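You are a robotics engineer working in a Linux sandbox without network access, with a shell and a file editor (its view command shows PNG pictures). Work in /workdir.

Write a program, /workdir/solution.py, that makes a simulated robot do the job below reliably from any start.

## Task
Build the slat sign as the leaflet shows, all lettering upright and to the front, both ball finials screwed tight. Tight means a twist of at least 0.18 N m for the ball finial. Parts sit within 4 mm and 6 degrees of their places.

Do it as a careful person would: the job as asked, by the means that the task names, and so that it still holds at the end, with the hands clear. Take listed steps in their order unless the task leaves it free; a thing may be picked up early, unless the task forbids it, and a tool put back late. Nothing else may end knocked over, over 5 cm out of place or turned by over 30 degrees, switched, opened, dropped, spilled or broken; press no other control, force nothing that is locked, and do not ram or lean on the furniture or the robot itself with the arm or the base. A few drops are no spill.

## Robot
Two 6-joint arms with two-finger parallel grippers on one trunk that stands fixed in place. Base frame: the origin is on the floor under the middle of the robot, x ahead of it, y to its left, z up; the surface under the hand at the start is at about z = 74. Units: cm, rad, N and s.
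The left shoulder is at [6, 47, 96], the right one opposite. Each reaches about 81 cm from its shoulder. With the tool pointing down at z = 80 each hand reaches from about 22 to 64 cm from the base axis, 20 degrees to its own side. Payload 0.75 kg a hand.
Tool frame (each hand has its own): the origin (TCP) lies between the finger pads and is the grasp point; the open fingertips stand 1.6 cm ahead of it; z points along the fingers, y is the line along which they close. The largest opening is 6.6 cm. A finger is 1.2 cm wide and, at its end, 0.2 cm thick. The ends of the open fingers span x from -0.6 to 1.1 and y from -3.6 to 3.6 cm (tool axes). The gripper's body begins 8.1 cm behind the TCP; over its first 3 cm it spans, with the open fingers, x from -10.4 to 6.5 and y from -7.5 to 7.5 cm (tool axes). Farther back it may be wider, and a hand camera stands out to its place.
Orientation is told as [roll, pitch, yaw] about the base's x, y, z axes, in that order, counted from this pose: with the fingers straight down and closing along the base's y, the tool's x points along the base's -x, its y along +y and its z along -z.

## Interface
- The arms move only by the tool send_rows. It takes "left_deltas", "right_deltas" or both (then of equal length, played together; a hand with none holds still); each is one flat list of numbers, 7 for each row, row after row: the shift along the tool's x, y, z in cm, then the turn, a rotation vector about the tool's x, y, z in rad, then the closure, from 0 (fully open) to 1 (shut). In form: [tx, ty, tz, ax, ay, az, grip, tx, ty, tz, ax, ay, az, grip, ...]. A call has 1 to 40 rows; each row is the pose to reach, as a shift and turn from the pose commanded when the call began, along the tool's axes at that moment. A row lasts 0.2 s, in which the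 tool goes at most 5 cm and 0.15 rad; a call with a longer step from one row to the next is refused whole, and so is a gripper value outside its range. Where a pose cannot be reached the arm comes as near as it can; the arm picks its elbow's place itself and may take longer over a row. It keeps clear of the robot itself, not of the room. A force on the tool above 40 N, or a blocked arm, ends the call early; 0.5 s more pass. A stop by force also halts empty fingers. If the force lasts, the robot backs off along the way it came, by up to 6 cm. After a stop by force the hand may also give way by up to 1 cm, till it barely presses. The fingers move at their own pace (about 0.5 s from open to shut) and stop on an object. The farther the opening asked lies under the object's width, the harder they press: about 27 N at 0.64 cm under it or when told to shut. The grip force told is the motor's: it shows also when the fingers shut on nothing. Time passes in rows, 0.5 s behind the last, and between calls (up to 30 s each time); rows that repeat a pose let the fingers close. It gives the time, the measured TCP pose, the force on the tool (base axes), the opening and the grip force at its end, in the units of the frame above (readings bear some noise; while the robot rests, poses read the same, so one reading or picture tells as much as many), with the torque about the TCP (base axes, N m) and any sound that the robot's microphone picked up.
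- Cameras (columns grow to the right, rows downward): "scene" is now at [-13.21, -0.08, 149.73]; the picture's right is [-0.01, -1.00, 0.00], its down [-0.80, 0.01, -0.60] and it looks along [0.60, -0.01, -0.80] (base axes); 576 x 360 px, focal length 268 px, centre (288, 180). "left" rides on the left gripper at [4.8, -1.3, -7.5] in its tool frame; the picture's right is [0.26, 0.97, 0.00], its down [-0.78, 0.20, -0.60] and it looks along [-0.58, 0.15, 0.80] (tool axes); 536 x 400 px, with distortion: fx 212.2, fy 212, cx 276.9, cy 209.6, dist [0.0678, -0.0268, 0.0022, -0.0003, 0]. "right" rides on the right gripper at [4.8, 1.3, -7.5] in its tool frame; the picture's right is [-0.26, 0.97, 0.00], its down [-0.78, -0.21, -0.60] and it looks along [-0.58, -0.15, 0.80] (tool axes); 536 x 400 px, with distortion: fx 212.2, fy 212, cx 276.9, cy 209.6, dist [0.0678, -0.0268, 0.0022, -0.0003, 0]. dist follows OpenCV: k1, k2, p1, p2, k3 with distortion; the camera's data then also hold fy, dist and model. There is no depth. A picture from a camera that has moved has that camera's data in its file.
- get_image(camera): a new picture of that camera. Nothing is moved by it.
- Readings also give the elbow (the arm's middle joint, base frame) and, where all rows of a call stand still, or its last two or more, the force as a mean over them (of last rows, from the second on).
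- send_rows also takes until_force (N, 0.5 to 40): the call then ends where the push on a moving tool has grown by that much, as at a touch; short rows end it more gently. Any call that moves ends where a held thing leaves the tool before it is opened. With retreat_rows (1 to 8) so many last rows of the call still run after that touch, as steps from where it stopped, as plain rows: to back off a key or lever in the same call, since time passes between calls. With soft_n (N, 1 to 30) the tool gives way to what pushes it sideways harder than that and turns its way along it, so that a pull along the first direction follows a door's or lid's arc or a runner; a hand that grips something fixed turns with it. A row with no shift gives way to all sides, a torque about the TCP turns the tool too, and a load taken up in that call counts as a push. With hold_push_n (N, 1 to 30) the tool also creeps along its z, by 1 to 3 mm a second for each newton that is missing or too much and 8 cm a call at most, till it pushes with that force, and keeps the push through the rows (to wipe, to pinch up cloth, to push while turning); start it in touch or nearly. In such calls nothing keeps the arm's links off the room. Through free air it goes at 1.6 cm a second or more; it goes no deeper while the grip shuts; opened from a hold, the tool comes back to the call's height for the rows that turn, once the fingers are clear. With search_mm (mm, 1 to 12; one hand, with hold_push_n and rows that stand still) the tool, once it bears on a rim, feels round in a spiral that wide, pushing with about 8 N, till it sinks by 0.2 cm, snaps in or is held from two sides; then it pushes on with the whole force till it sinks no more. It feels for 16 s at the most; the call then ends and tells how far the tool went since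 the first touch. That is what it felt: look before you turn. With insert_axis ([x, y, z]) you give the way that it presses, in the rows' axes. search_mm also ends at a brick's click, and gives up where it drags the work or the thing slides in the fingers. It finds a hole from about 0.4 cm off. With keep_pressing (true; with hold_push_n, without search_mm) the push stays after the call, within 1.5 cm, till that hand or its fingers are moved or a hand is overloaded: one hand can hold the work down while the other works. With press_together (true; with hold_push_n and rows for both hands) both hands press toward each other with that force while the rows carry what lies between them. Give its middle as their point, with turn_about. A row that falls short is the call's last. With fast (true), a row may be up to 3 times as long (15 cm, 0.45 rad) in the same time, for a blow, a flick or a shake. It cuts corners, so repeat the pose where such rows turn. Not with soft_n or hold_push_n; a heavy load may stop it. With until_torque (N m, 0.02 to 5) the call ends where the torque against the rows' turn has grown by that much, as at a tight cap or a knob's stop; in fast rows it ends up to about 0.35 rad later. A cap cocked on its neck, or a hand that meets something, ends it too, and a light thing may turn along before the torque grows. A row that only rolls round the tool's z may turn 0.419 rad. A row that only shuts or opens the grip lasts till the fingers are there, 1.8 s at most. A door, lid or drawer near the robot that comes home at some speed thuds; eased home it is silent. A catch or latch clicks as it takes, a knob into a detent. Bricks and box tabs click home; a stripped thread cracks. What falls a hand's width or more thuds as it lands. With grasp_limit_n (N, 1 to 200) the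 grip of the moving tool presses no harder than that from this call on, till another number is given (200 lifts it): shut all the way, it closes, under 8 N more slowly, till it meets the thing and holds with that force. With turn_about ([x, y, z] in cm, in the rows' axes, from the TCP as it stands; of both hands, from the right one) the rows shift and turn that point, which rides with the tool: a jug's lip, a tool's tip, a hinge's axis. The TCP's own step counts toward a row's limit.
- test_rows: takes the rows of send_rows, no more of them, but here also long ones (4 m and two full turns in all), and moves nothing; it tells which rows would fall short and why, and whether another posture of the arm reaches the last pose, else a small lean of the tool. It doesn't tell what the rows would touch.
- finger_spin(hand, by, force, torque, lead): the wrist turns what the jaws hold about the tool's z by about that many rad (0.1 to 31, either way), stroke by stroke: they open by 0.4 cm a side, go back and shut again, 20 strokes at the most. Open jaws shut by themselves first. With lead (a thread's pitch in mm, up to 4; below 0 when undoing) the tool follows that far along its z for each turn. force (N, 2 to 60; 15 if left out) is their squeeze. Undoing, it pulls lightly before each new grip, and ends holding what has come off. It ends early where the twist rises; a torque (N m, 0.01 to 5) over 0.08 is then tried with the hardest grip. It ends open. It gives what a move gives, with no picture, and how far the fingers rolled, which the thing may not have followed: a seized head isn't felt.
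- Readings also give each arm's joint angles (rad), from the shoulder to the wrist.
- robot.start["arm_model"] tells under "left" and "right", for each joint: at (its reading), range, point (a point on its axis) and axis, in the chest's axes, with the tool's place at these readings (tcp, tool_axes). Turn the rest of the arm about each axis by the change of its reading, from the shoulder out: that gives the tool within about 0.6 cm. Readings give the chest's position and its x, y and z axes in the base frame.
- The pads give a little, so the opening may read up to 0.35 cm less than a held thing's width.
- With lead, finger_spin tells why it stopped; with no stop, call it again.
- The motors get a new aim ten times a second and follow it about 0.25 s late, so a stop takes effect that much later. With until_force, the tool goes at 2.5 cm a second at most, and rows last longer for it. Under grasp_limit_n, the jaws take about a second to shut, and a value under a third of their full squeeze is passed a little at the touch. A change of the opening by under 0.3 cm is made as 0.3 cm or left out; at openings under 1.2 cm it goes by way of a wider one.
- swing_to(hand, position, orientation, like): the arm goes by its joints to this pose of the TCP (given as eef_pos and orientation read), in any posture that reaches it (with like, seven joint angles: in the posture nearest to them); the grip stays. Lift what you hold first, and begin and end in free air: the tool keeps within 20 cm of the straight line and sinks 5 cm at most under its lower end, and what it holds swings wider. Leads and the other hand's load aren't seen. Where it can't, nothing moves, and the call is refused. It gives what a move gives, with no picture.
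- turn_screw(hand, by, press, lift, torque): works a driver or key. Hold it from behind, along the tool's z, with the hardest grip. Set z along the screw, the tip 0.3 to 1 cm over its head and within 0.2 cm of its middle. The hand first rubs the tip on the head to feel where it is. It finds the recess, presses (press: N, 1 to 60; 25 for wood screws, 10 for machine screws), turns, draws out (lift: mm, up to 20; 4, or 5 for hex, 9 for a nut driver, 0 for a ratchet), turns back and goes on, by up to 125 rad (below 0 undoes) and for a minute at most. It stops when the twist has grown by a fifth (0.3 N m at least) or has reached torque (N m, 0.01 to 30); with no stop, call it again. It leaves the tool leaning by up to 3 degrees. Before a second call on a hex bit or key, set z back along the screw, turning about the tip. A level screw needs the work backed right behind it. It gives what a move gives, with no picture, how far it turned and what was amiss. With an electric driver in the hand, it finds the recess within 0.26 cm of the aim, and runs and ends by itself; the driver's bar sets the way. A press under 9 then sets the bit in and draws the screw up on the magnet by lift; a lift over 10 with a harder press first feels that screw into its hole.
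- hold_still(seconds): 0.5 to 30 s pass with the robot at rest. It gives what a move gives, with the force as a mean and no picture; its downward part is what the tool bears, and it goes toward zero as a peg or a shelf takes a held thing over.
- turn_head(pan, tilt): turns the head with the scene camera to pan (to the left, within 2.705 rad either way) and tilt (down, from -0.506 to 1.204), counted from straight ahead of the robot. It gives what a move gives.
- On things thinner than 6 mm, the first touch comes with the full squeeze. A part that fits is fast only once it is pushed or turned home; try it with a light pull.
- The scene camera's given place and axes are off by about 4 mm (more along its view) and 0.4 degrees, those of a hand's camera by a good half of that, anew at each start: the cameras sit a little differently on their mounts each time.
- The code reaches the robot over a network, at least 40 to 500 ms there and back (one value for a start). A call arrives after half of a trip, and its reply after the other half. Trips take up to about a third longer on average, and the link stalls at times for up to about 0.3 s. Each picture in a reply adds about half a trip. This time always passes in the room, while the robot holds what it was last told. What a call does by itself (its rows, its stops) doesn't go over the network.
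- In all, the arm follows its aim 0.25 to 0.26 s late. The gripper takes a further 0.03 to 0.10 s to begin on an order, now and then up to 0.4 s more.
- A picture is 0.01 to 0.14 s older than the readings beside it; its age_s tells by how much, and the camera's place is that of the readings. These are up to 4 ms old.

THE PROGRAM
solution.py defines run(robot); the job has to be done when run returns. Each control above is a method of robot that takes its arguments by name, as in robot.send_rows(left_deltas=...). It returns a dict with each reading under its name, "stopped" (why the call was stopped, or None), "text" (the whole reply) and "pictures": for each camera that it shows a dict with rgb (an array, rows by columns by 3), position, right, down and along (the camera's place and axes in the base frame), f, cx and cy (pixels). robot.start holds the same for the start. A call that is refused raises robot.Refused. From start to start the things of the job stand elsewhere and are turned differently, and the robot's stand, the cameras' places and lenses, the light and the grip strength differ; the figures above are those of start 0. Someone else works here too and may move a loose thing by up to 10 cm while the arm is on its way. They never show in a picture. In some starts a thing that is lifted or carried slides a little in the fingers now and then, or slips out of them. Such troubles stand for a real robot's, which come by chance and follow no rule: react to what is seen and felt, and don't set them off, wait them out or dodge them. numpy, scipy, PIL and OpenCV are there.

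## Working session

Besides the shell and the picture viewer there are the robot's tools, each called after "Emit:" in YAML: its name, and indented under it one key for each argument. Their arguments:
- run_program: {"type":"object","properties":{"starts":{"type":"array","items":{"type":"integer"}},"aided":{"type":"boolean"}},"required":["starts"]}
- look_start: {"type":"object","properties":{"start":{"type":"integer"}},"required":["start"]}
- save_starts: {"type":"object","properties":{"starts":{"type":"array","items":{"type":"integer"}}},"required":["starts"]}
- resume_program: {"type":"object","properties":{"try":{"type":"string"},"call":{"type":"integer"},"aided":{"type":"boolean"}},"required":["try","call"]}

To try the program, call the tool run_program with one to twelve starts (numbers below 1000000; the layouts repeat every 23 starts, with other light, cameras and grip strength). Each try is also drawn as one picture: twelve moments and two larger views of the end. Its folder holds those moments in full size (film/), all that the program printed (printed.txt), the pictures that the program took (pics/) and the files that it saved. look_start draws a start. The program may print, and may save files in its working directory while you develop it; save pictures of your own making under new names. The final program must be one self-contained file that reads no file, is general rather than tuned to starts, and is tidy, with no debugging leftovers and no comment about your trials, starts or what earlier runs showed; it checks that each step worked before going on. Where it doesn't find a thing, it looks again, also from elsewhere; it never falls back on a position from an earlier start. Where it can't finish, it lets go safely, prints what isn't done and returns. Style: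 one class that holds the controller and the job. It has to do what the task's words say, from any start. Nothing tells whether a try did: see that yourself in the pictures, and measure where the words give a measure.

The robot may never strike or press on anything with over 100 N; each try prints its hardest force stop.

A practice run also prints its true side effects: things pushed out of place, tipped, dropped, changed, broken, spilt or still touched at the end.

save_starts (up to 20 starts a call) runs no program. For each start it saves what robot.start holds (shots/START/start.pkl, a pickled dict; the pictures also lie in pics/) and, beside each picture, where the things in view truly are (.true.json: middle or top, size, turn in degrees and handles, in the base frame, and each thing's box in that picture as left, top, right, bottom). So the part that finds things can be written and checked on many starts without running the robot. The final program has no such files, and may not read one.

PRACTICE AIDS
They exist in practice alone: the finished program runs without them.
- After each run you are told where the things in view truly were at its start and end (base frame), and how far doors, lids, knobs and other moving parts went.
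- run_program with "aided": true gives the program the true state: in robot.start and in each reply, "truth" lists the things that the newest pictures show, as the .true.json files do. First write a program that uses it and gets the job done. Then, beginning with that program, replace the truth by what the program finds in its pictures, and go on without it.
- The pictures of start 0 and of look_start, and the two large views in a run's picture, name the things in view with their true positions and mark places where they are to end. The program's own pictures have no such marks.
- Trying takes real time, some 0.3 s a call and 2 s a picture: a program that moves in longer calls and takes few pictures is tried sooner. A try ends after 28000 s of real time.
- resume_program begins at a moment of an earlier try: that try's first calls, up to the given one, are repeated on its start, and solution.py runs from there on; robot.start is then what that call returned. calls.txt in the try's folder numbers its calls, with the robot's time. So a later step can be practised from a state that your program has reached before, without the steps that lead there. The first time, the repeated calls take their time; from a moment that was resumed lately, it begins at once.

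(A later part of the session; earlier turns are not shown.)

```bash
cd /workdir && cat src/45_look* src/50_move*
```

```text
    # -------------------------------------------------------------------------------- looking

    def read(self, reply):
        """Takes over the readings of a reply."""
        self.reply = reply
        for arm in self.arms:
            axes = Rotation.from_euler("xyz", reply[arm.name + "_orientation"]).as_matrix() @ DOWN
            tool = pose(reply[arm.name + "_eef_pos"], axes)
            if arm.lens is None:
                picture = reply["pictures"][arm.name]
                arm.lens = arm.mount.rest = inv(tool) @ camera_pose(picture)
                arm.view, arm.shoulder = view_of(picture, arm.camera), arm.base.rest
            arm.width = reply[arm.name + "_grip_width"]
            arm.fingers[0].rest, arm.fingers[1].rest = shift(y=np.array([0.5, -0.5]) * arm.width)
            self.moved(arm, tool)
        self.refresh()

    def moved(self, arm, tool):
        q = joints_for(arm.side, inv(arm.shoulder) @ tool)
        keep = np.exp(-length(q - arm.q) / 0.7)
        arm.hand.rest = untwist(keep * twist(arm.hand.rest))
        self.loosen(arm.hand, WOBBLE * np.sqrt(1 - keep ** 2), keep)
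        arm.q = q

    def picture(self, arm=None):
        """A new view from a hand's camera, or else from the head's."""
        name = arm.name if arm else "scene"
        picture = self.robot.get_image(camera=name)["pictures"][name]
        if arm:
            self.moved(arm, camera_pose(picture) @ inv(arm.lens))
            self.put(arm.camera, np.eye(4), [0.008] * 3 + [0.0005] * 3, arm.mount)
        else:
            self.head.rest = camera_pose(picture)
        self.refresh()
        return view_of(picture, arm.camera if arm else self.scene)

    def blockers(self):
        return self.things(but=[self.table, self.surroundings])

    def tint(self, view):
        """Gives a view its colours, taken against the bare table's."""
        if view.tints is None:
            points = np.stack(grid(np.arange(20, 70, 1.5), np.arange(-50, 34, 1.5), TABLE), 1)
            pixels, shown = project(view, points)
            shown[shown] = ~hidden(view.camera.world[:3, 3], points[shown], self.blockers())
            pixels = pixels[shown] if shown.sum() > 20 else pixels
            logs = np.log((view.image + 8) / (np.median(sample(view.image, pixels), 0) + 8))
            view.tints = np.float32(logs @ np.array([[1 / 3, 1, 0], [1 / 3, -1, -1], [1 / 3, 0, 1]]))

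    def tints_at(self, view, frame, points):
        """The tints at those of these points of a frame that show; None if few do."""
        self.tint(view)
        points = apply(frame.world, points)
        pixels, shown = project(view, points)
        shown &= ~hidden(view.camera.world[:3, 3], points, self.blockers())
        return sample(view.tints, pixels[shown]) if shown.sum() >= max(2, len(points) / 4) else None

    def motions(self, view, nodes):
        """The errors that bear on a view of these nodes, and how each node moves with them."""
        motions = np.array([self.motion(node) for node in nodes]) - self.motion(view.camera)
        used = np.flatnonzero((np.abs(motions).max((0, 1)) > 1e-9) & (self.cov.diagonal() > 0))
        return used, motions[:, :, used]

    def guesses(self, view, nodes):
        """A few sets of errors that lay the nodes' edges near those in the picture."""
        marks = marks_of(view, nodes, self.blockers())
        if marks.weights.sum() < 3:
            return []
        used, motions = self.motions(view, nodes)
        pixels, rows = trace(view, marks)
        pick = np.searchsorted(np.cumsum(marks.weights), np.linspace(0.002, 0.998, 300)
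                               * marks.weights.sum())
        variances, axes = np.linalg.eigh(self.cov[np.ix_(used, used)])
        scales = np.sqrt(variances.clip(1e-14))
        moves = rows[pick] @ motions[marks.owner[pick]] @ (axes * scales)
        ways = np.linalg.eigh(np.tensordot(moves, moves, ((0, 1), (0, 1))))[1][:, :-7:-1]
        mixes = best_mixes(view, pixels[pick], marks.normals[pick], moves @ ways)
        return [self.cov[:, used] @ (axes / scales) @ ways @ mix for mix in mixes]

    def fit(self, view, nodes, errors, radii=(4, 3, 2.5, 2, 1.5)):
        """Refines errors till the nodes' edges lie on the picture's. Nothing is taken over yet."""
        self.refresh(errors)
        marks = marks_of(view, nodes, self.blockers())
        if not len(marks.owner):
            return None
        shown = marks.totals
        used, motions = self.motions(view, nodes)
        cov, motions = self.cov[np.ix_(used, used)], motions[marks.owner]
        for radius in radii:
            pixels, rows = trace(view, marks)
            rows = np.einsum("nk,nka,nam->nm", marks.normals, rows, motions, optimize=True)
            miss, strength = edges_near(view, pixels, marks, radius)
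            goal = miss + rows @ errors[used]
            for _ in range(4):
                trust = marks.trust * strength / (1 + (miss / (0.45 * radius)) ** 2) ** 2
                gain = rows.T @ (rows * trust[:, None])
                pull = np.linalg.solve(np.eye(len(used)) + gain @ cov, rows.T @ (goal * trust))
                miss = goal - rows @ (cov @ pull)
            errors = self.cov[:, used] @ pull
            self.refresh(errors)
        agreed = np.bincount(marks.owner, marks.weights * strength * np.exp(-(miss / 0.9) ** 2),
                             len(nodes))
        surprise = pull @ cov @ pull
        return SimpleNamespace(errors=errors, used=used, gain=gain, shown=shown, surprise=surprise,
                               shares=agreed / np.maximum(shown, 1e-9),
                               merit=(agreed.sum() - 0.15 * surprise) / (shown.sum() + 5))

    def best_fit(self, view, nodes):
        fits = [self.fit(view, nodes, errors) for errors in self.guesses(view, nodes)]
        self.refresh()
        return max(filter(None, fits), key=lambda fit: fit.merit, default=None)

    def observe(self, view, nodes, search=True):
        """Corrects all frames by what a view shows of these nodes; returns those that it confirms."""
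        fit = self.best_fit(view, nodes) if search else self.fit(view, nodes, np.zeros(len(self.cov)))
        self.shares = fit and (round(float(fit.surprise)), fit.shares, fit.shown.astype(int)) #D
        if fit and fit.surprise < 60:
            nodes = [n for n, shown, share in zip(nodes, fit.shown, fit.shares)
                     if shown > 5 and share > 0.42]
            fit = nodes and self.fit(view, nodes, fit.errors, (2, 1.5))
            if fit:
                across = self.cov[:, fit.used]
                self.cov = self.cov - across @ np.linalg.solve(
                    np.eye(len(fit.used)) + fit.gain @ across[fit.used], fit.gain @ across.T)
                self.cov = (self.cov + self.cov.T) / 2
                self.refresh(fit.errors, commit=True)
                return nodes
        self.refresh()
        return []

    def find(self, view, thing, reach=None):
        """Searches a view for a thing on the table: all over, or this far round its last place."""
        self.tint(view)
        members = [thing] + self.children(thing)
        probes = [(apply(inv(thing.world) @ member.world, point).round(2),
                   (colour,) if colour else member.colour, weight)
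                  for member in members for point, colour, weight in member.probes]
        outlined = [member for member in members if len(member.shape.edges)]
        area = (thing.world[:2, 3], (reach, reach)) if reach else ((52, -6), (32, 42))
        yaws = np.arange(-90, 90, 3) * DEG + (yaw_of(thing.world) if thing.known else -np.pi / 2)
        others = self.things(but=[self.table, reach and self.surroundings, *members,
                                  *self.left.body, *self.right.body])
        rest, known, cov, options = thing.rest, thing.known, self.cov, []
        for match, x, y, yaw in likely_places(
                view, probes, *area, yaws[:1] if among(thing, self.finials) else yaws, 8):
            place = upright(x, y, TABLE, yaw)
            balls = thing.shape.balls
            taken = (gaps(apply(place, balls[:, :3]), others) < balls[:, 3] / 2).any()
            if match > 0.2 and not taken and len(options) < 3:
                self.cov = np.zeros_like(cov)
                self.lay(thing, place, 0.9)
                fit = self.best_fit(view, outlined)
                if fit:
                    self.refresh(fit.errors)
                    options.append((match + fit.merit, thing.world))
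        self.cov = cov.copy()
        if options:
            self.lay(thing, max(options, key=lambda option: option[0])[1], 4)
            if self.observe(view, outlined, search=False):
                return True
        thing.rest, thing.known, self.cov = rest, known, cov
        self.refresh()
        return False

    def lay(self, thing, place, sigma):
        """Takes a thing to stand on the table, near this place."""
        spin = 0 if among(thing, self.finials) else sigma / 12
        self.put(thing, upright(*place[:2, 3], TABLE, yaw_of(place)),
                 [sigma, sigma, 0.01, 0.001, 0.0005, spin])
        thing.known = True
        self.refresh()

    def read_label(self, view):
        """Turns the foot's frame so that the label is at its front, if a long side shows well."""
        foot = self.foot
        sight = unit(apply(inv(foot.world), view.camera.world[:3, 3]) - 1.8 * Z)
        middle, ends = (
            self.tints_at(view, foot, np.stack(grid(xs, 4.3 * np.sign(sight[1]), [1.4, 2.2]), 1))
            for xs in (np.linspace(-6, 6, 13), [-10, -9, 9, 10]))
        if not self.label_seen and abs(sight[1]) > 0.3 and middle is not None and ends is not None:
            brighter = np.median(middle[:, 0]) - np.median(ends[:, 0])
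            self.label_seen = not 0.15 < brighter < 0.35
            if self.label_seen and (brighter > 0.25) == (sight[1] > 0):
                self.hang(foot, None, foot.world @ turn(Z, np.pi))

    def name_colours(self, view, parts, colours):
        """Tells coloured parts apart, and lists them in the order of these colours."""
        tints = [self.tints_at(view, part, [point for point, _, weight in part.probes if weight > 0])
                 for part in parts]
        if any(tint is None for tint in tints):
            return False
        matches = np.array([[likeness(tint, colour).mean() for tint in tints] for colour in colours])
        rows, order = linear_sum_assignment(matches, maximize=True)
        if np.sort(matches[rows, order])[1] < 0.4:
            return False
        parts[:] = [parts[i] for i in order]
        for part, colour in zip(parts, colours):
            part.colour, part.name = (colour,), f"{colour} {part.name}"
        return True

    def look(self, arm, nodes):
        """Takes a picture with a hand's camera; returns those of these nodes that it confirms."""
        self.view = self.picture(arm)
        return self.observe(self.view, [n for n in nodes if among(n, self.things())])

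    # --------------------------------------------------------------------------------- moving

    def posture(self, arm, tools):
        """The joint readings at which the hand truly is at these poses."""
        return joints_for(arm.side, inv(arm.base.world) @ tools @ inv(arm.hand.rest)) - arm.offsets

    def clearance(self, arm, q, ignore=(), width=None):
        """How much room the arm and its load have in each of these postures."""
        frames = arm.base.world @ chain(arm.side, np.reshape(q, (-1, 6)) + arm.offsets)
        spare = np.array([0, 0, 0, 1])
        half = (arm.width if width is None else width) / 2
        balls = [finger.shape.balls + (0, side * half, 0, 0)
                 for finger, side in zip(arm.fingers, (1, -1))]
        balls.append(arm.hand.shape.balls + 0.3 * spare)
        if arm.held:
            load = arm.held.shape.balls
            balls.append(np.c_[apply(inv(arm.hand.world) @ arm.held.world, load[:, :3]), load[:, 3]])
        balls, forearm = np.concatenate(balls), arm.links[1].shape.balls + spare
        points = np.concatenate([apply(frames[:, 6], balls[:, :3]),
                                 apply(frames[:, 2], forearm[:, :3])], 1)
        room = np.minimum(gaps(points, self.things([*arm.body, *arm.other.body, arm.held, *ignore])),
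                          gaps(points, [n for n in arm.other.body if not among(n, ignore)]) - 1.5)
        return (room - np.r_[balls[:, 3], forearm[:, 3]]).min(1)

    def choose(self, arm, paths, costs, need=0.1, enough=1.0, count=1, **options):
        """The cheapest of these joint paths that are in reach and have room, as {index: cost}."""
        reach = leeway(paths).min(1)
        costs = costs + 600 * np.maximum(0.2 - reach, 0) ** 2
        order = np.flatnonzero((reach > 0) & (np.abs(np.diff(paths, axis=1)) < 0.6).all((1, 2)))
        order, totals = order[np.argsort(costs[order])], {}
        for batch in np.array_split(order, len(order) // 60 + 1):
            if not len(batch) or (np.array([*totals.values()]) <= costs[batch[0]]).sum() >= count:
                break
            room = self.clearance(arm, paths[batch], **options).reshape(len(batch), -1).min(1)
            totals.update({i: costs[i] + 10 * max(1 - r / enough, 0)
                           for i, r in zip(batch, room) if r > need})
        return {i: totals[i] for i in sorted(totals, key=totals.get)[:count]}

    def route(self, arm, goal):
        """Joint postures that lead to a goal through free air, or None."""
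        ends = np.array([arm.q, goal])
        tools = (arm.base.world @ chain(arm.side, ends + arm.offsets))[:, 6]
        ups, backs = grid([0, 5, 12, 22], [0, 5, 12])
        lifts = self.posture(arm, shift(z=ups[1:]) @ tools[:, None] @ shift(z=-backs[1:]))
        strays = (ends[0] + self.random.random((120, 1)) * (ends[1] - ends[0])
                  + self.random.normal(size=(120, 6)) * (0.3, 0.3, 0.3, 0.4, 0.4, 0.5)
                  - (0, 0.25, 0.1, 0, 0, 0))
        stops = np.concatenate([lifts.reshape(-1, 6), strays])
        stops = stops[leeway(stops) > 0]
        stops = np.concatenate([ends, stops[self.clearance(arm, stops) > 1.5]])
        spans = length((stops[:, None] - stops) * LEVERS)
        tight = self.clearance(arm, ends)

        def free(a, b):
            way = np.linspace(stops[a], stops[b], int(spans[a, b] / 1.2) + 2)
            need = (tight + 0.12 * length((way[:, None] - ends) * LEVERS)).min(1).clip(max=2) - 0.15
            return all((self.clearance(arm, way[k]) > need[k]).all()
                       for k in (slice(len(way) // 2 % 5, None, 5), slice(None)))

        queue, done = [(0.0, 0.0, [0])], set()
        for _ in range(1500):
            while queue and queue[0][2][-1] in done:
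                heapq.heappop(queue)
            if not queue:
                break
            _, cost, way = heapq.heappop(queue)
            if len(way) == 1 or free(*way[-2:]):
                if way[-1] == 1:
                    return stops[way]
                done.add(way[-1])
                for stop in set(range(len(stops))) - done:
                    total = cost + spans[way[-1], stop] + 3
                    heapq.heappush(queue, (total + 1.3 * spans[stop, 1], total, way + [stop]))
        return None

    def send(self, arm, aims, **options):
        """Commands these poses, seen from the shoulder; tells whether nothing stopped the arm."""
        require(leeway(joints_for(arm.side, aims)).min() > -0.07, "a move is out of reach")
        rows = [arm.aim]
        for aim in aims:
            step = length(twist(inv(rows[-1]) @ aim).reshape(2, 3)) / (4.5, 0.14)
            rows += list(between(rows[-1], aim, np.linspace(0, 1, int(step.max()) + 2)[1:]))
        for batch in np.array_split(rows[1:], len(rows) // 40 + 1):
            deltas = np.c_[twist(inv(arm.aim) @ batch), np.full(len(batch), arm.closure)]
            self.read(self.robot.send_rows(**{arm.name + "_deltas": deltas.ravel().tolist()}, **options))
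            arm.aim = chain(arm.side, arm.q)[6] if self.reply["stopped"] else batch[-1]
            require(not arm.held or arm.width > arm.held.holds.widths.min() - 0.55, "a part slipped out")
            if self.reply["stopped"]:
                return False
        return True

    def aims(self, arm, q, heading=None, force=0 * Z, point=TIP):
        """The poses to command for these joint angles, with sag and friction made good.

        The joints are to move with this heading, and a point in the tool's frame is to bear a force.
        """
        frames = arm.base.world @ chain(arm.side, q + arm.offsets)
        moment = np.cross(apply(frames[..., 6, :, :], [point])[..., 0, :], force)
        wrench = np.concatenate([force + 0 * moment, moment], -1)
        lead = GIVE * np.einsum("...ja,...a->...j", joint_screws(arm.side, frames), wrench) / 100
        heading = np.clip(lead / 0.003, -1, 1) if heading is None else heading
        lead += arm.drag[:, 0] + heading * arm.drag[:, 1] - sag(arm.side, q)
        return chain(arm.side, q + lead)[..., 6, :, :]

    def follow(self, arm, way, pace=2.6, force=0 * Z):
        """Moves through these postures, `pace` cm a row, with the fingertips bearing this force."""
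        start = arm.q
        way = np.concatenate([[start], np.reshape(way, (-1, 6))])
        marks = np.r_[0, np.cumsum(length(np.diff(way, axis=0) * LEVERS) + 1e-9)]
        shares = np.linspace(0, 1, int(1.25 * marks[-1] / pace) + 2)
        shares = np.interp(np.r_[shares, 1], [0, 0.12, 0.85, 1], [0, 0.06, 0.94, 1])
        path = np.stack([np.interp(shares * marks[-1], marks, joint) for joint in way.T], 1)
        steps = np.diff(path, axis=0)
        steps[-1] = steps[-2]
        heading = np.clip(steps * len(steps) / 0.003, -1, 1)
        done = self.send(arm, self.aims(arm, path[1:], heading, force))
        if done and not force.any():
            self.learn_drag(arm, start, heading[-1], arm.aim)
        return done

    def slide(self, arm, step, point=None, pace=0.5, free=True):
        """Shifts a point that rides with the hand; returns by how much it fell short.

        The aim is not turned, which keeps the wrist steady. A joint stays put till its aim leaves
        a band of friction, so the aims are sought at which such joints take the point there.
        """
        point = arm.hand.world[:3, 3] if point is None else point
        start, local = arm.q, apply(inv(arm.joints.world), point)
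        count = int(length(step) / pace) + 1
        steps = np.outer(np.r_[1:count + 1, count] / count, step)
        aims = pose(arm.aim[:3, 3] + steps, arm.aim[:3, :3])
        lag = sag(arm.side, joints_for(arm.side, aims)) - arm.drag[:, 0]
        for _ in range(50):
            rests = joints_for(arm.side, aims) + lag
            q = np.clip(start, rests - arm.drag[:, 1], rests + arm.drag[:, 1])
            tools = arm.base.world @ chain(arm.side, q + arm.offsets)[:, 6]
            aims[:, :3, 3] += 0.7 * np.clip(point + steps - apply(tools, [local])[:, 0], -0.3, 0.3)
        eased = pose(self.aims(arm, q[-1], 0)[:3, 3], arm.aim[:3, :3])
        if self.send(arm, np.array([*aims, aims[-1], aims[-1], eased]) if free else aims) and free:
            self.learn_drag(arm, start, np.sign(arm.q - start), aims[-1])
        return point + step - apply(arm.joints.world, local)

    def learn_drag(self, arm, start, heading, aim):
        """Updates each joint's steady lag and its band of friction after a move through free air."""
        change = min(1.0, length(arm.q - start) / 0.6)
        arm.drag_cov += np.diag([1.5e-3, 1e-3]) ** 2 * (change + 0.1)
        lags = joints_for(arm.side, aim) + sag(arm.side, arm.q) - arm.q
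        for j, (steady, band) in enumerate(arm.drag):
            slid = abs(arm.q[j] - start[j]) > 0.003 and abs(heading[j]) > 0.9
            if slid or abs(lags[j] - steady) > band:
                row = np.array([1, np.sign(heading[j] if slid else lags[j] - steady)])
                gain = arm.drag_cov[j] @ row / (row @ arm.drag_cov[j] @ row + 2e-3 ** 2)
                arm.drag[j] += gain * np.clip(lags[j] - row @ arm.drag[j], -0.008, 0.008)
                arm.drag_cov[j] -= np.outer(gain, row @ arm.drag_cov[j])
        arm.drag[:, 1] = arm.drag[:, 1].clip(0.5 * STICKING, 2 * STICKING)

    def press(self, arm, force, point=None):
        """Draws the aim ahead till a point on the hand bears this force; returns how it moved."""
        point = apply(arm.hand.world, TIP) if point is None else point
        local = apply(inv(arm.joints.world), point)
        aim = self.aims(arm, arm.q, None, force, local)
        self.send(arm, between(arm.aim, aim, [0.3, 0.6, 0.85, 1, 1]))
        return apply(arm.joints.world, local) - point

    def steer(self, arm, tool, pace=1.0):
        """Moves the hand straight to a pose."""
        way = self.posture(arm, between(arm.hand.world, tool, np.linspace(0, 1, 9)[1:]))
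        return self.follow(arm, way, pace)

    def settle(self, arm, node, goal, points, within=0.05, tilt=0.03, tries=8):
        """Brings the hand, or the part in it, to a pose in free air; mostly these points of it count.

        It returns how far they stay off sideways.
        """
        for left in range(tries, -1, -1):
            places = apply(node.world, points)
            misses = apply(goal, points) - places
            step, sideways = misses.mean(0), length(misses[:, :2]).max()
            turned = (length(twist(inv(node.world) @ goal)[3:]) > tilt * (1 + 0.3 * (tries - left))
                      or length((misses - step)[:, :2]).max() > 0.9 * within)
            if not left or (not turned and sideways < within and abs(step[2]) < 3 * within):
                return sideways
            if turned and left > 2:
                self.steer(arm, goal @ inv(node.world) @ arm.hand.world)
            else:
                self.slide(arm, step, places.mean(0))

    def roll(self, arm, angle):
        """Turns the wrist alone, about the tool's z; tells whether nothing stopped it."""
        angles = np.linspace(0, angle, int(abs(angle) / 0.4) + 2)[1:]
        rows = np.outer(angles, np.eye(7)[5]) + arm.closure * np.eye(7)[6]
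        self.read(self.robot.send_rows(**{arm.name + "_deltas": rows.ravel().tolist()}))
        arm.aim = chain(arm.side, arm.q)[6] if self.reply["stopped"] else arm.aim @ turn(Z, angle)
        return not self.reply["stopped"]

    def travel(self, arm, goal):
        """Goes to a posture by a free way; tells whether it got there."""
        way = self.route(arm, goal) if leeway(goal) > -0.04 else None
        return way is not None and self.follow(arm, way[1:])

    def park(self, arm):
        """Draws an arm back to its own side, out of the head's view of the work."""
        goal = self.posture(arm, pose((24, 52 * arm.side, 107), DOWN))
        return length(goal - arm.q) < 0.15 or self.travel(arm, goal)

    def anchor(self, arm, place):
        """Sends an arm to a place by its joints, which also makes its commanded pose known."""
        self.read(self.robot.swing_to(hand=arm.name, position=list(place), orientation=[0, 0, 0]))
        arm.aim = inv(arm.shoulder) @ pose(place, DOWN)

    def grip(self, arm, width, **options):
        """Sets the fingers' opening; 0 shuts them with full force."""
        arm.closure = 1 - width / OPEN
        rows = [0.0] * 6 + [arm.closure]
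        self.read(self.robot.send_rows(**{arm.name + "_deltas": rows * 2}, **options))
```

```bash
cd /workdir && cat src/55_find* src/57_handle* src/60_haul*
```

```text
    # ------------------------------------------------------------------------- finding things

    def lookouts(self, arm):
        """Takes an arm's camera to a few places high over the work, and yields its views."""
        for x, y, z, heading, lean in LOOKOUTS:
            tool = shift(x, y * arm.side, z) @ leaning(heading * arm.side * DEG, lean * DEG)
            if self.travel(arm, self.posture(arm, tool)):
                yield self.picture(arm)
        self.park(arm)

    def survey(self):
        """Finds the kit from the head, then learns each arm's errors from what its camera sees."""
        for arm in self.arms:
            self.observe(arm.view, arm.fingers)
        for arm in self.arms:
            self.anchor(arm, (24, 52 * arm.side, 107))
        self.read(self.robot.turn_head(pan=0, tilt=0.85))
        view = self.picture()
        things = [self.spacer_rack, self.slat_rack, self.foot, self.post_rack, self.star_rack,
                  self.leaflet, self.rail, *self.finials]
        for thing in things:
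            self.find(view, thing)
        self.read_labels(view)
        for arm in self.arms:
            for view in self.lookouts(arm):
                seen = self.observe(view, [n for n in self.parts if among(n, self.things())])
                for thing in things:
                    if seen and not thing.known:
                        self.find(view, thing)
                self.read_labels(view)
        missing = [thing.name for thing in things if not thing.known]
        require(not missing, f"the {', '.join(missing)} could not be found")
        self.surroundings.shape = surroundings_shape(self.slat_rack.world[1, 3] + 11)

    def read_labels(self, view):
        if self.foot.known:
            self.read_label(view)
        for rack, parts, colours in ((self.slat_rack, self.slats, SLATS),
                                     (self.star_rack, self.stars, STARS)):
            if rack.known and len(parts[0].colour) > 1:
                self.name_colours(view, parts, colours)

    def views_round(self, place):
        """Yields views of the table round a place: from the nearer hand, the head and the other hand."""
        for arm in sorted(self.arms, key=lambda arm: length(arm.hand.world[:3, 3] - place)):
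            self.park(arm.other)
            heading, lean, spin, distance = grid(np.arange(0, 360, 30) * DEG, [0, 0.25, 0.5],
                                                 np.arange(4) * np.pi / 2, [24, 30])
            eyes = pose(place) @ leaning(heading, lean, spin) @ shift(z=-distance) @ turn(Y, 20 * DEG)
            postures = self.posture(arm, eyes @ pose(-arm.lens[:3, 3]))
            costs = 8 * lean + 0.1 * distance + length(postures - arm.q)
            if any(self.travel(arm, postures[i]) for i in self.choose(arm, postures[:, None], costs, 2, 3)):
                self.grip(arm, OPEN)
                yield self.picture(arm)
            self.park(arm)
            yield self.picture()

    def seek(self, part):
        """Searches for a part that is not where it was: first round that place, and then all over."""
        thing = lineage(part)[-1]
        if not any(self.find(view, thing, 12) for view in self.views_round(thing.world[:3, 3])):
            views = itertools.chain([self.picture()], *map(self.lookouts, self.arms))
            require(any(self.find(view, thing) for view in views), f"the {thing.name} is lost")
        print('sought', thing.name, xyt(thing.world)) #D

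    def sees(self, arm, part):
        """Looks at a part and its neighbours with a hand's camera; tells whether it is in its place."""
        near = [other for other in self.parts if other.parent is part.parent is not None]
        if not among(part, self.look(arm, near or [part])):
            return False
        spots = [point for point, _, weight in part.probes if weight > 0]
        tints = self.tints_at(self.view, part, spots) if part.colour else None
        return tints is None or likeness(tints, part.colour[0]).mean() > 0.3

    # ------------------------------------------------------------------------ taking the parts

    def hover(self, arm, tool, distance):
        """Goes to about this far behind a tool pose."""
        inward = unit((arm.base.world - tool)[:3, 3] * (1, 1, 0))
        draw, rise = grid([0, 2, 4, 7], [0, 3, -2])
        tools = pose(np.outer(draw, inward) + np.outer(rise, Z)) @ tool @ shift(z=-distance)
        postures = self.posture(arm, tools)
        return any(self.travel(arm, postures[i]) for i in self.choose(
            arm, postures[:, None], draw + np.abs(rise), 0.3, count=2, ignore=[self.surroundings]))

    def come_near(self, arm, part, tool, opening):
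        """Nears a part in two stages, and looks at each; tells whether the part is still there."""
        self.park(arm.other)
        self.grip(arm, opening or OPEN)
        self.loosen(lineage(part)[-1], [0.15, 0.15, 0, 0, 0, 0.01])
        for distance in (11, 4.5):
            require(self.hover(arm, tool(), distance), f"there is no way to the {part.name}")
            if not self.sees(arm, part):
                print('#', self.robot.n(), 'NOT SEEN', part.name, distance, self.shares) #D
                self.seek(part)
                return False
            print('#', self.robot.n(), 'near', part.name, distance, self.shares) #D
        if not opening:
            self.grip(arm, 0)
        return True

    def plan(self, parts, seats, costs, rise):
        """The best (arm, part, hold, seat) to take one of these parts and lower it to one of these seats."""
        options = {}
        for arm, part in itertools.product(self.arms, parts):
            holds = part.holds
            room = {"width": holds.opening, "ignore": [self.surroundings, *arm.other.body]}
            ways = part.world @ np.concatenate([holds.taken, shift(z=holds.lift) @ holds.taken[:, 2:]], 1)
            takes = self.choose(arm, self.posture(arm, ways), holds.costs, enough=0.3, count=200, **room)
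            if takes:
                seat, hold = grid(np.arange(len(seats)), list(takes))
                ways = seats[seat, None] @ holds.held[hold]
                rises = shift(z=np.outer((rise + 0 * costs)[seat], [0.15, 0.4, 0.7, 1]))
                paths = self.posture(arm, np.concatenate([ways, rises @ ways[:, 2:]], 1))
                totals = costs[seat] + np.tile(list(takes.values()), len(seats))
                for i, cost in self.choose(arm, paths, totals, enough=0.6, **room).items():
                    options[cost] = arm, part, hold[i], seat[i]
        require(options, f"no hand can take the {parts[0].name} to its place")
        self.cost = min(options) #D
        return options[min(options)]

    def close_on(self, arm, part, hold):
        """Goes the last bit to a part and grips it; tells whether the fingers met its width."""
        _, before, grasp = part.world @ part.holds.taken[hold]
        self.settle(arm, arm.hand, before, [TIP], 0.1)
        short = self.slide(arm, apply(grasp, TIP) - apply(arm.hand.world, TIP), apply(arm.hand.world, TIP))
        if length(short) > 0.15:
            short = self.slide(arm, short, apply(arm.hand.world, TIP))
        self.grip(arm, 0, grasp_limit_n=200)
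        print('take', part.name, arm.name, 'short', short, 'width', arm.width, self.reply[arm.name + '_grasp_force']) #D
        if abs(arm.width + 0.15 - part.holds.widths[hold]) < 0.4:
            return True
        self.let_go(arm, part, hold)
        return False

    def take(self, arm, part, hold):
        """Grips a part and lifts it; tells whether it is in the hand."""
        holds = part.holds
        if not self.come_near(arm, part, lambda: part.world @ holds.taken[hold, 2], holds.opening):
            return False
        if not self.close_on(arm, part, hold):
            return False
        off = twist(inv(holds.held[hold, 2] @ pose(TIP)) @ inv(part.world) @ arm.hand.world @ pose(TIP))
        self.put(arm.grasp, pose(TIP), SLIP, arm.hand)
        self.put(part, inv(holds.held[hold, 2] @ pose(TIP) @ untwist(off * (1, 0, 1, 0, 1, 0))), 0,
                 arm.grasp)
        arm.held = part
        self.slide(arm, holds.lift * Z, pace=0.8)
        self.look(arm, [part])
        print('#', self.robot.n(), 'held', arm.width, twist(arm.grasp.rest), self.shares) #D
        return True

    def let_go(self, arm, part, hold):
        """Opens the fingers and draws them off a part."""
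        arm.held = None
        self.grip(arm, part.holds.opening)
        way = part.world @ part.holds.held[hold]
        self.slide(arm, (way[0] - way[2])[:3, 3], pace=1)

    def set_aside(self, part, arms):
        """Stands a part on the table out of the foot's way, where one of these arms reaches it well.

        If no hand can take it all the way, it goes in stages.
        """
        x, y, yaw = grid(np.arange(24, 50, 2.0), np.arange(-44, 42, 2.0), np.arange(12) * np.pi / 6)
        for _ in range(6):
            seats = np.concatenate([upright(x, y, TABLE, yaw), [part.world]])
            others = self.things(but=[self.table, part, *self.left.body, *self.right.body])
            points = apply(seats, part.shape.balls[:, :3])
            spans = np.min([length((seats - arm.base.world)[:, :2, 3]) for arm in arms], 0)
            flaws = (np.maximum(22 - np.abs(points[..., 1] - SITE[1]).min(1), 0)
                     + np.maximum(points[..., 0].max(1) - 46, 0) + np.maximum(spans - 50, 0))
            room = gaps(points, others).min(1)
            better = (room > 3.2) & (flaws < flaws[-1] - 2)
            if not better.any():
                return
            costs = 5 * flaws + 0.2 * spans * (flaws > 0) - room.clip(max=6)
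            arm, _, hold, seat = self.plan([part], seats[better], costs[better], 3)
            if self.take(arm, part, hold):
                self.set_down(arm, part, hold, seats[better][seat])

    def set_down(self, arm, part, hold, place):
        goal = self.posture(arm, shift(z=3) @ place @ inv(part.world) @ arm.hand.world)
        require(self.travel(arm, goal), f"there is no way to set the {part.name} down")
        self.settle(arm, part, shift(z=1) @ place, [0 * Z], 0.4)
        self.slide(arm, (TABLE - 0.1 - part.world[2, 3]) * Z, free=False)
        self.lay(part, part.world, 0.2)
        self.let_go(arm, part, hold)
        if not self.sees(arm, part):
            self.seek(part)
        print('set', part.name, xyt(place), xyt(part.world)) #D

    def clear_way(self):
        """Sets the rail aside, and each finial on the side of the arm that is to screw it on."""
        self.finials.sort(key=lambda part: -part.world[1, 3])
        self.set_aside(self.rail, self.arms)
        self.set_aside(self.finials[1], [self.right])
        self.set_aside(self.finials[0], [self.left])

    # ----------------------------------------------------------------------- hauling the foot

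    def chart(self):
        """Works out what it costs to haul the foot to a good site, from each place and by each hole."""
        counts = 35, 33, 49
        places = CHART_CORNER + CHART_CELL * np.stack(grid(*map(np.arange, counts)), 1)
        frames = upright(*places.T[:2], TABLE, places[:, 2])
        others = self.things(but=[self.table, self.foot, *self.left.body, *self.right.body])
        floor = np.stack(grid(np.arange(0, 90, 0.5), np.arange(-45, 45, 0.5), TABLE + 1.3), 1)
        free = np.minimum(gaps(floor, others), gaps(floor - Z, others)).reshape(180, 180)
        rim = np.stack(grid(np.linspace(-11.5, 11.5, 13), np.linspace(-4.25, 4.25, 5), 0), 1)
        rim = rim[(np.abs(rim[:, 0]) > 11) | (np.abs(rim[:, 1]) > 4)]
        room = map_coordinates(free, (2 * apply(frames, rim) + 90 * Y).T[:2], order=1, mode="nearest")
        crowding = 4 * np.maximum(2 - room.min(0).reshape(counts), 0) ** 2
        holes = apply(frames, np.outer([-1, 1], POST_X * X))
        spans = np.min([length((holes - arm.base.world[:3, 3])[..., :2]).T for arm in self.arms], 0)
        tolls = 1 + crowding + 0.3 * np.maximum(spans - 64, 0).reshape(2, *counts) ** 2
        values = [np.minimum(unrest(places).reshape(counts) + crowding, 500)] * 2
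        for k in [0, 1] * 45:
            ends, risks = hauled(places[:, None], 2 * k - 1, HAULS[:12])
            onward = (charted(tolls[k] + values[k], ends) + risks).min(1).reshape(counts)
            values[k] = np.minimum(values[k], onward)
            values[1 - k] = np.minimum(values[1 - k], values[k] + tolls[k] + 4)
        return SimpleNamespace(crowding=crowding, tolls=tolls, values=values)

    def next_haul(self, chart, pinned, slack):
        """The hole to draw next and the places that the foot is to pass, or None if it may stay."""
        start = np.r_[self.foot.world[:2, 3], yaw_of(self.foot.world)][None]
        steps = np.stack(grid(HAULS[:-1], HAULS, HAULS))
        least, best = (unrest(start) + charted(chart.crowding, start))[0] - slack, None
        for k, hole in enumerate((-1, 1)):
            places, costs = [start], (hole != pinned) * (charted(chart.tolls[k], start) + 4)
            for step in steps:
                ends, risks = hauled(places[-1], hole, step)
                costs = costs + (charted(chart.tolls[k], ends) + risks - 0.3) * np.abs(step) / 3
                places.append(ends)
            costs += np.minimum(charted(chart.values[k], ends),
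                                unrest(ends) + charted(chart.crowding, ends))
            costs += 0.3 * np.abs(np.diff(steps, axis=0)).sum(0) / 3
            if costs.min() < least:
                x, y, yaw = np.array([at[costs.argmin()] for at in places[1:3]]).T
                least, best = costs.min(), (hole, upright(x, y, TABLE, yaw))
        return best

    def pin(self, arm, foot, hole, spin):
        """The tool's poses with its shut fingertips in a hole of the foot, from corner to corner."""
        tips = (foot @ shift(hole * POST_X, 0, FOOT_HEIGHT - 0.55))[..., :3, 3]
        out = (tips - arm.base.world[:3, 3]) * (1, 1, 0)
        lean = np.arcsin(np.clip((length(out) - 56) / 22, 0, 0.8))
        return (pose(tips, rot(np.cross(unit(out), Z) * lean[..., None]))
                @ leaning(yaw_of(foot) + spin, 0) @ pose(0.15 * X - TIP))

    def hook(self, hole, way):
        """Sets shut fingertips into a hole of the foot; returns the arm and its spin if they are in."""
        foot, spins, options = self.foot, (np.arange(4) + 0.5) * np.pi / 2, {}
        for arm in self.arms:
            tools = self.pin(arm, np.array([foot.world, *way]), hole, spins[:, None])
            paths = self.posture(arm, shift(z=1.2) @ tools)
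            costs = 8 * paths[:, -1, 1] + np.abs(paths[:, -1, 5])
            for i, cost in self.choose(arm, paths, costs, enough=0.3, width=0, ignore=[
                    foot, *arm.other.body]).items():
                options[cost] = arm, spins[i]
        require(options, "no hand reaches the foot")
        arm, spin = options[min(options)]
        if not self.come_near(arm, foot, lambda: self.pin(arm, foot.world, hole, spin), 0):
            return None
        goal = self.pin(arm, foot.world, hole, spin)
        self.settle(arm, arm.hand, shift(z=1) @ goal, [TIP], 0.08)
        self.slide(arm, -Z, free=False)
        self.press(arm, -PIN_PRESS * Z)
        if self.look(arm, [foot]) and self.is_hooked(arm, hole):
            return arm, spin
        return self.unhook(arm)

    def is_hooked(self, arm, hole):
        tip = apply(inv(self.foot.world) @ arm.hand.world, TIP) - (hole * POST_X, 0, FOOT_HEIGHT)
        return length(tip[:2]) < 0.8 and tip[2] < -0.05

    def unhook(self, arm):
        self.press(arm, 0 * Z)
        self.slide(arm, 3 * Z, pace=1)

    def haul_foot(self):
        """The foot is too wide to grip. It is drawn to the site by its holes, one at a time."""
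        foot, chart, hooked, pinned, friction = self.foot, self.chart(), None, 0, 10.0
        for count in range(45):
            hole, way = self.next_haul(chart, pinned if hooked else 0, 2 + 0.3 * count) or (0, None)
            if hooked:
                arm, spin = hooked
                path = hole == pinned and self.posture(arm, self.pin(arm, way, hole, spin))
                if hole != pinned or not self.choose(arm, path[None], 0, ignore=[foot]):
                    hooked = self.unhook(arm)
            if not hole:
                return
            if not hooked:
                hooked, pinned = self.hook(hole, way), hole
                continue
            start, goal = apply(np.array([foot.world, way[-1]]), [hole * POST_X * X])[:, 0]
            self.follow(arm, path, 0.7, friction * unit(goal - start) - PIN_PRESS * Z)
            step = (apply(arm.hand.world, TIP) - start) * (1, 1, 0)
            friction = np.clip(friction + 3 * (goal - start - step) @ unit(goal - start), 3, 20)
            place = np.r_[foot.world[:2, 3], yaw_of(foot.world)]
            for _ in range(4):
                place, _ = hauled(place, hole, (step[0] + 1j * step[1]) / 4)
            self.lay(foot, upright(*place[:2], TABLE, place[2]), 0.7)
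            print('haul', hole, arm.name, goal - start, step, friction, xyt(foot.world)) #D
            if not (self.look(arm, [foot]) and self.is_hooked(arm, hole)):
                hooked = self.unhook(arm)
                self.seek(foot)
            print('   ', xyt(foot.world), apply(inv(self.foot.world) @ arm.hand.world, TIP), self.reply[arm.name + '_ft_force']) #D
        raise RuntimeError("the foot did not get to the site")
```

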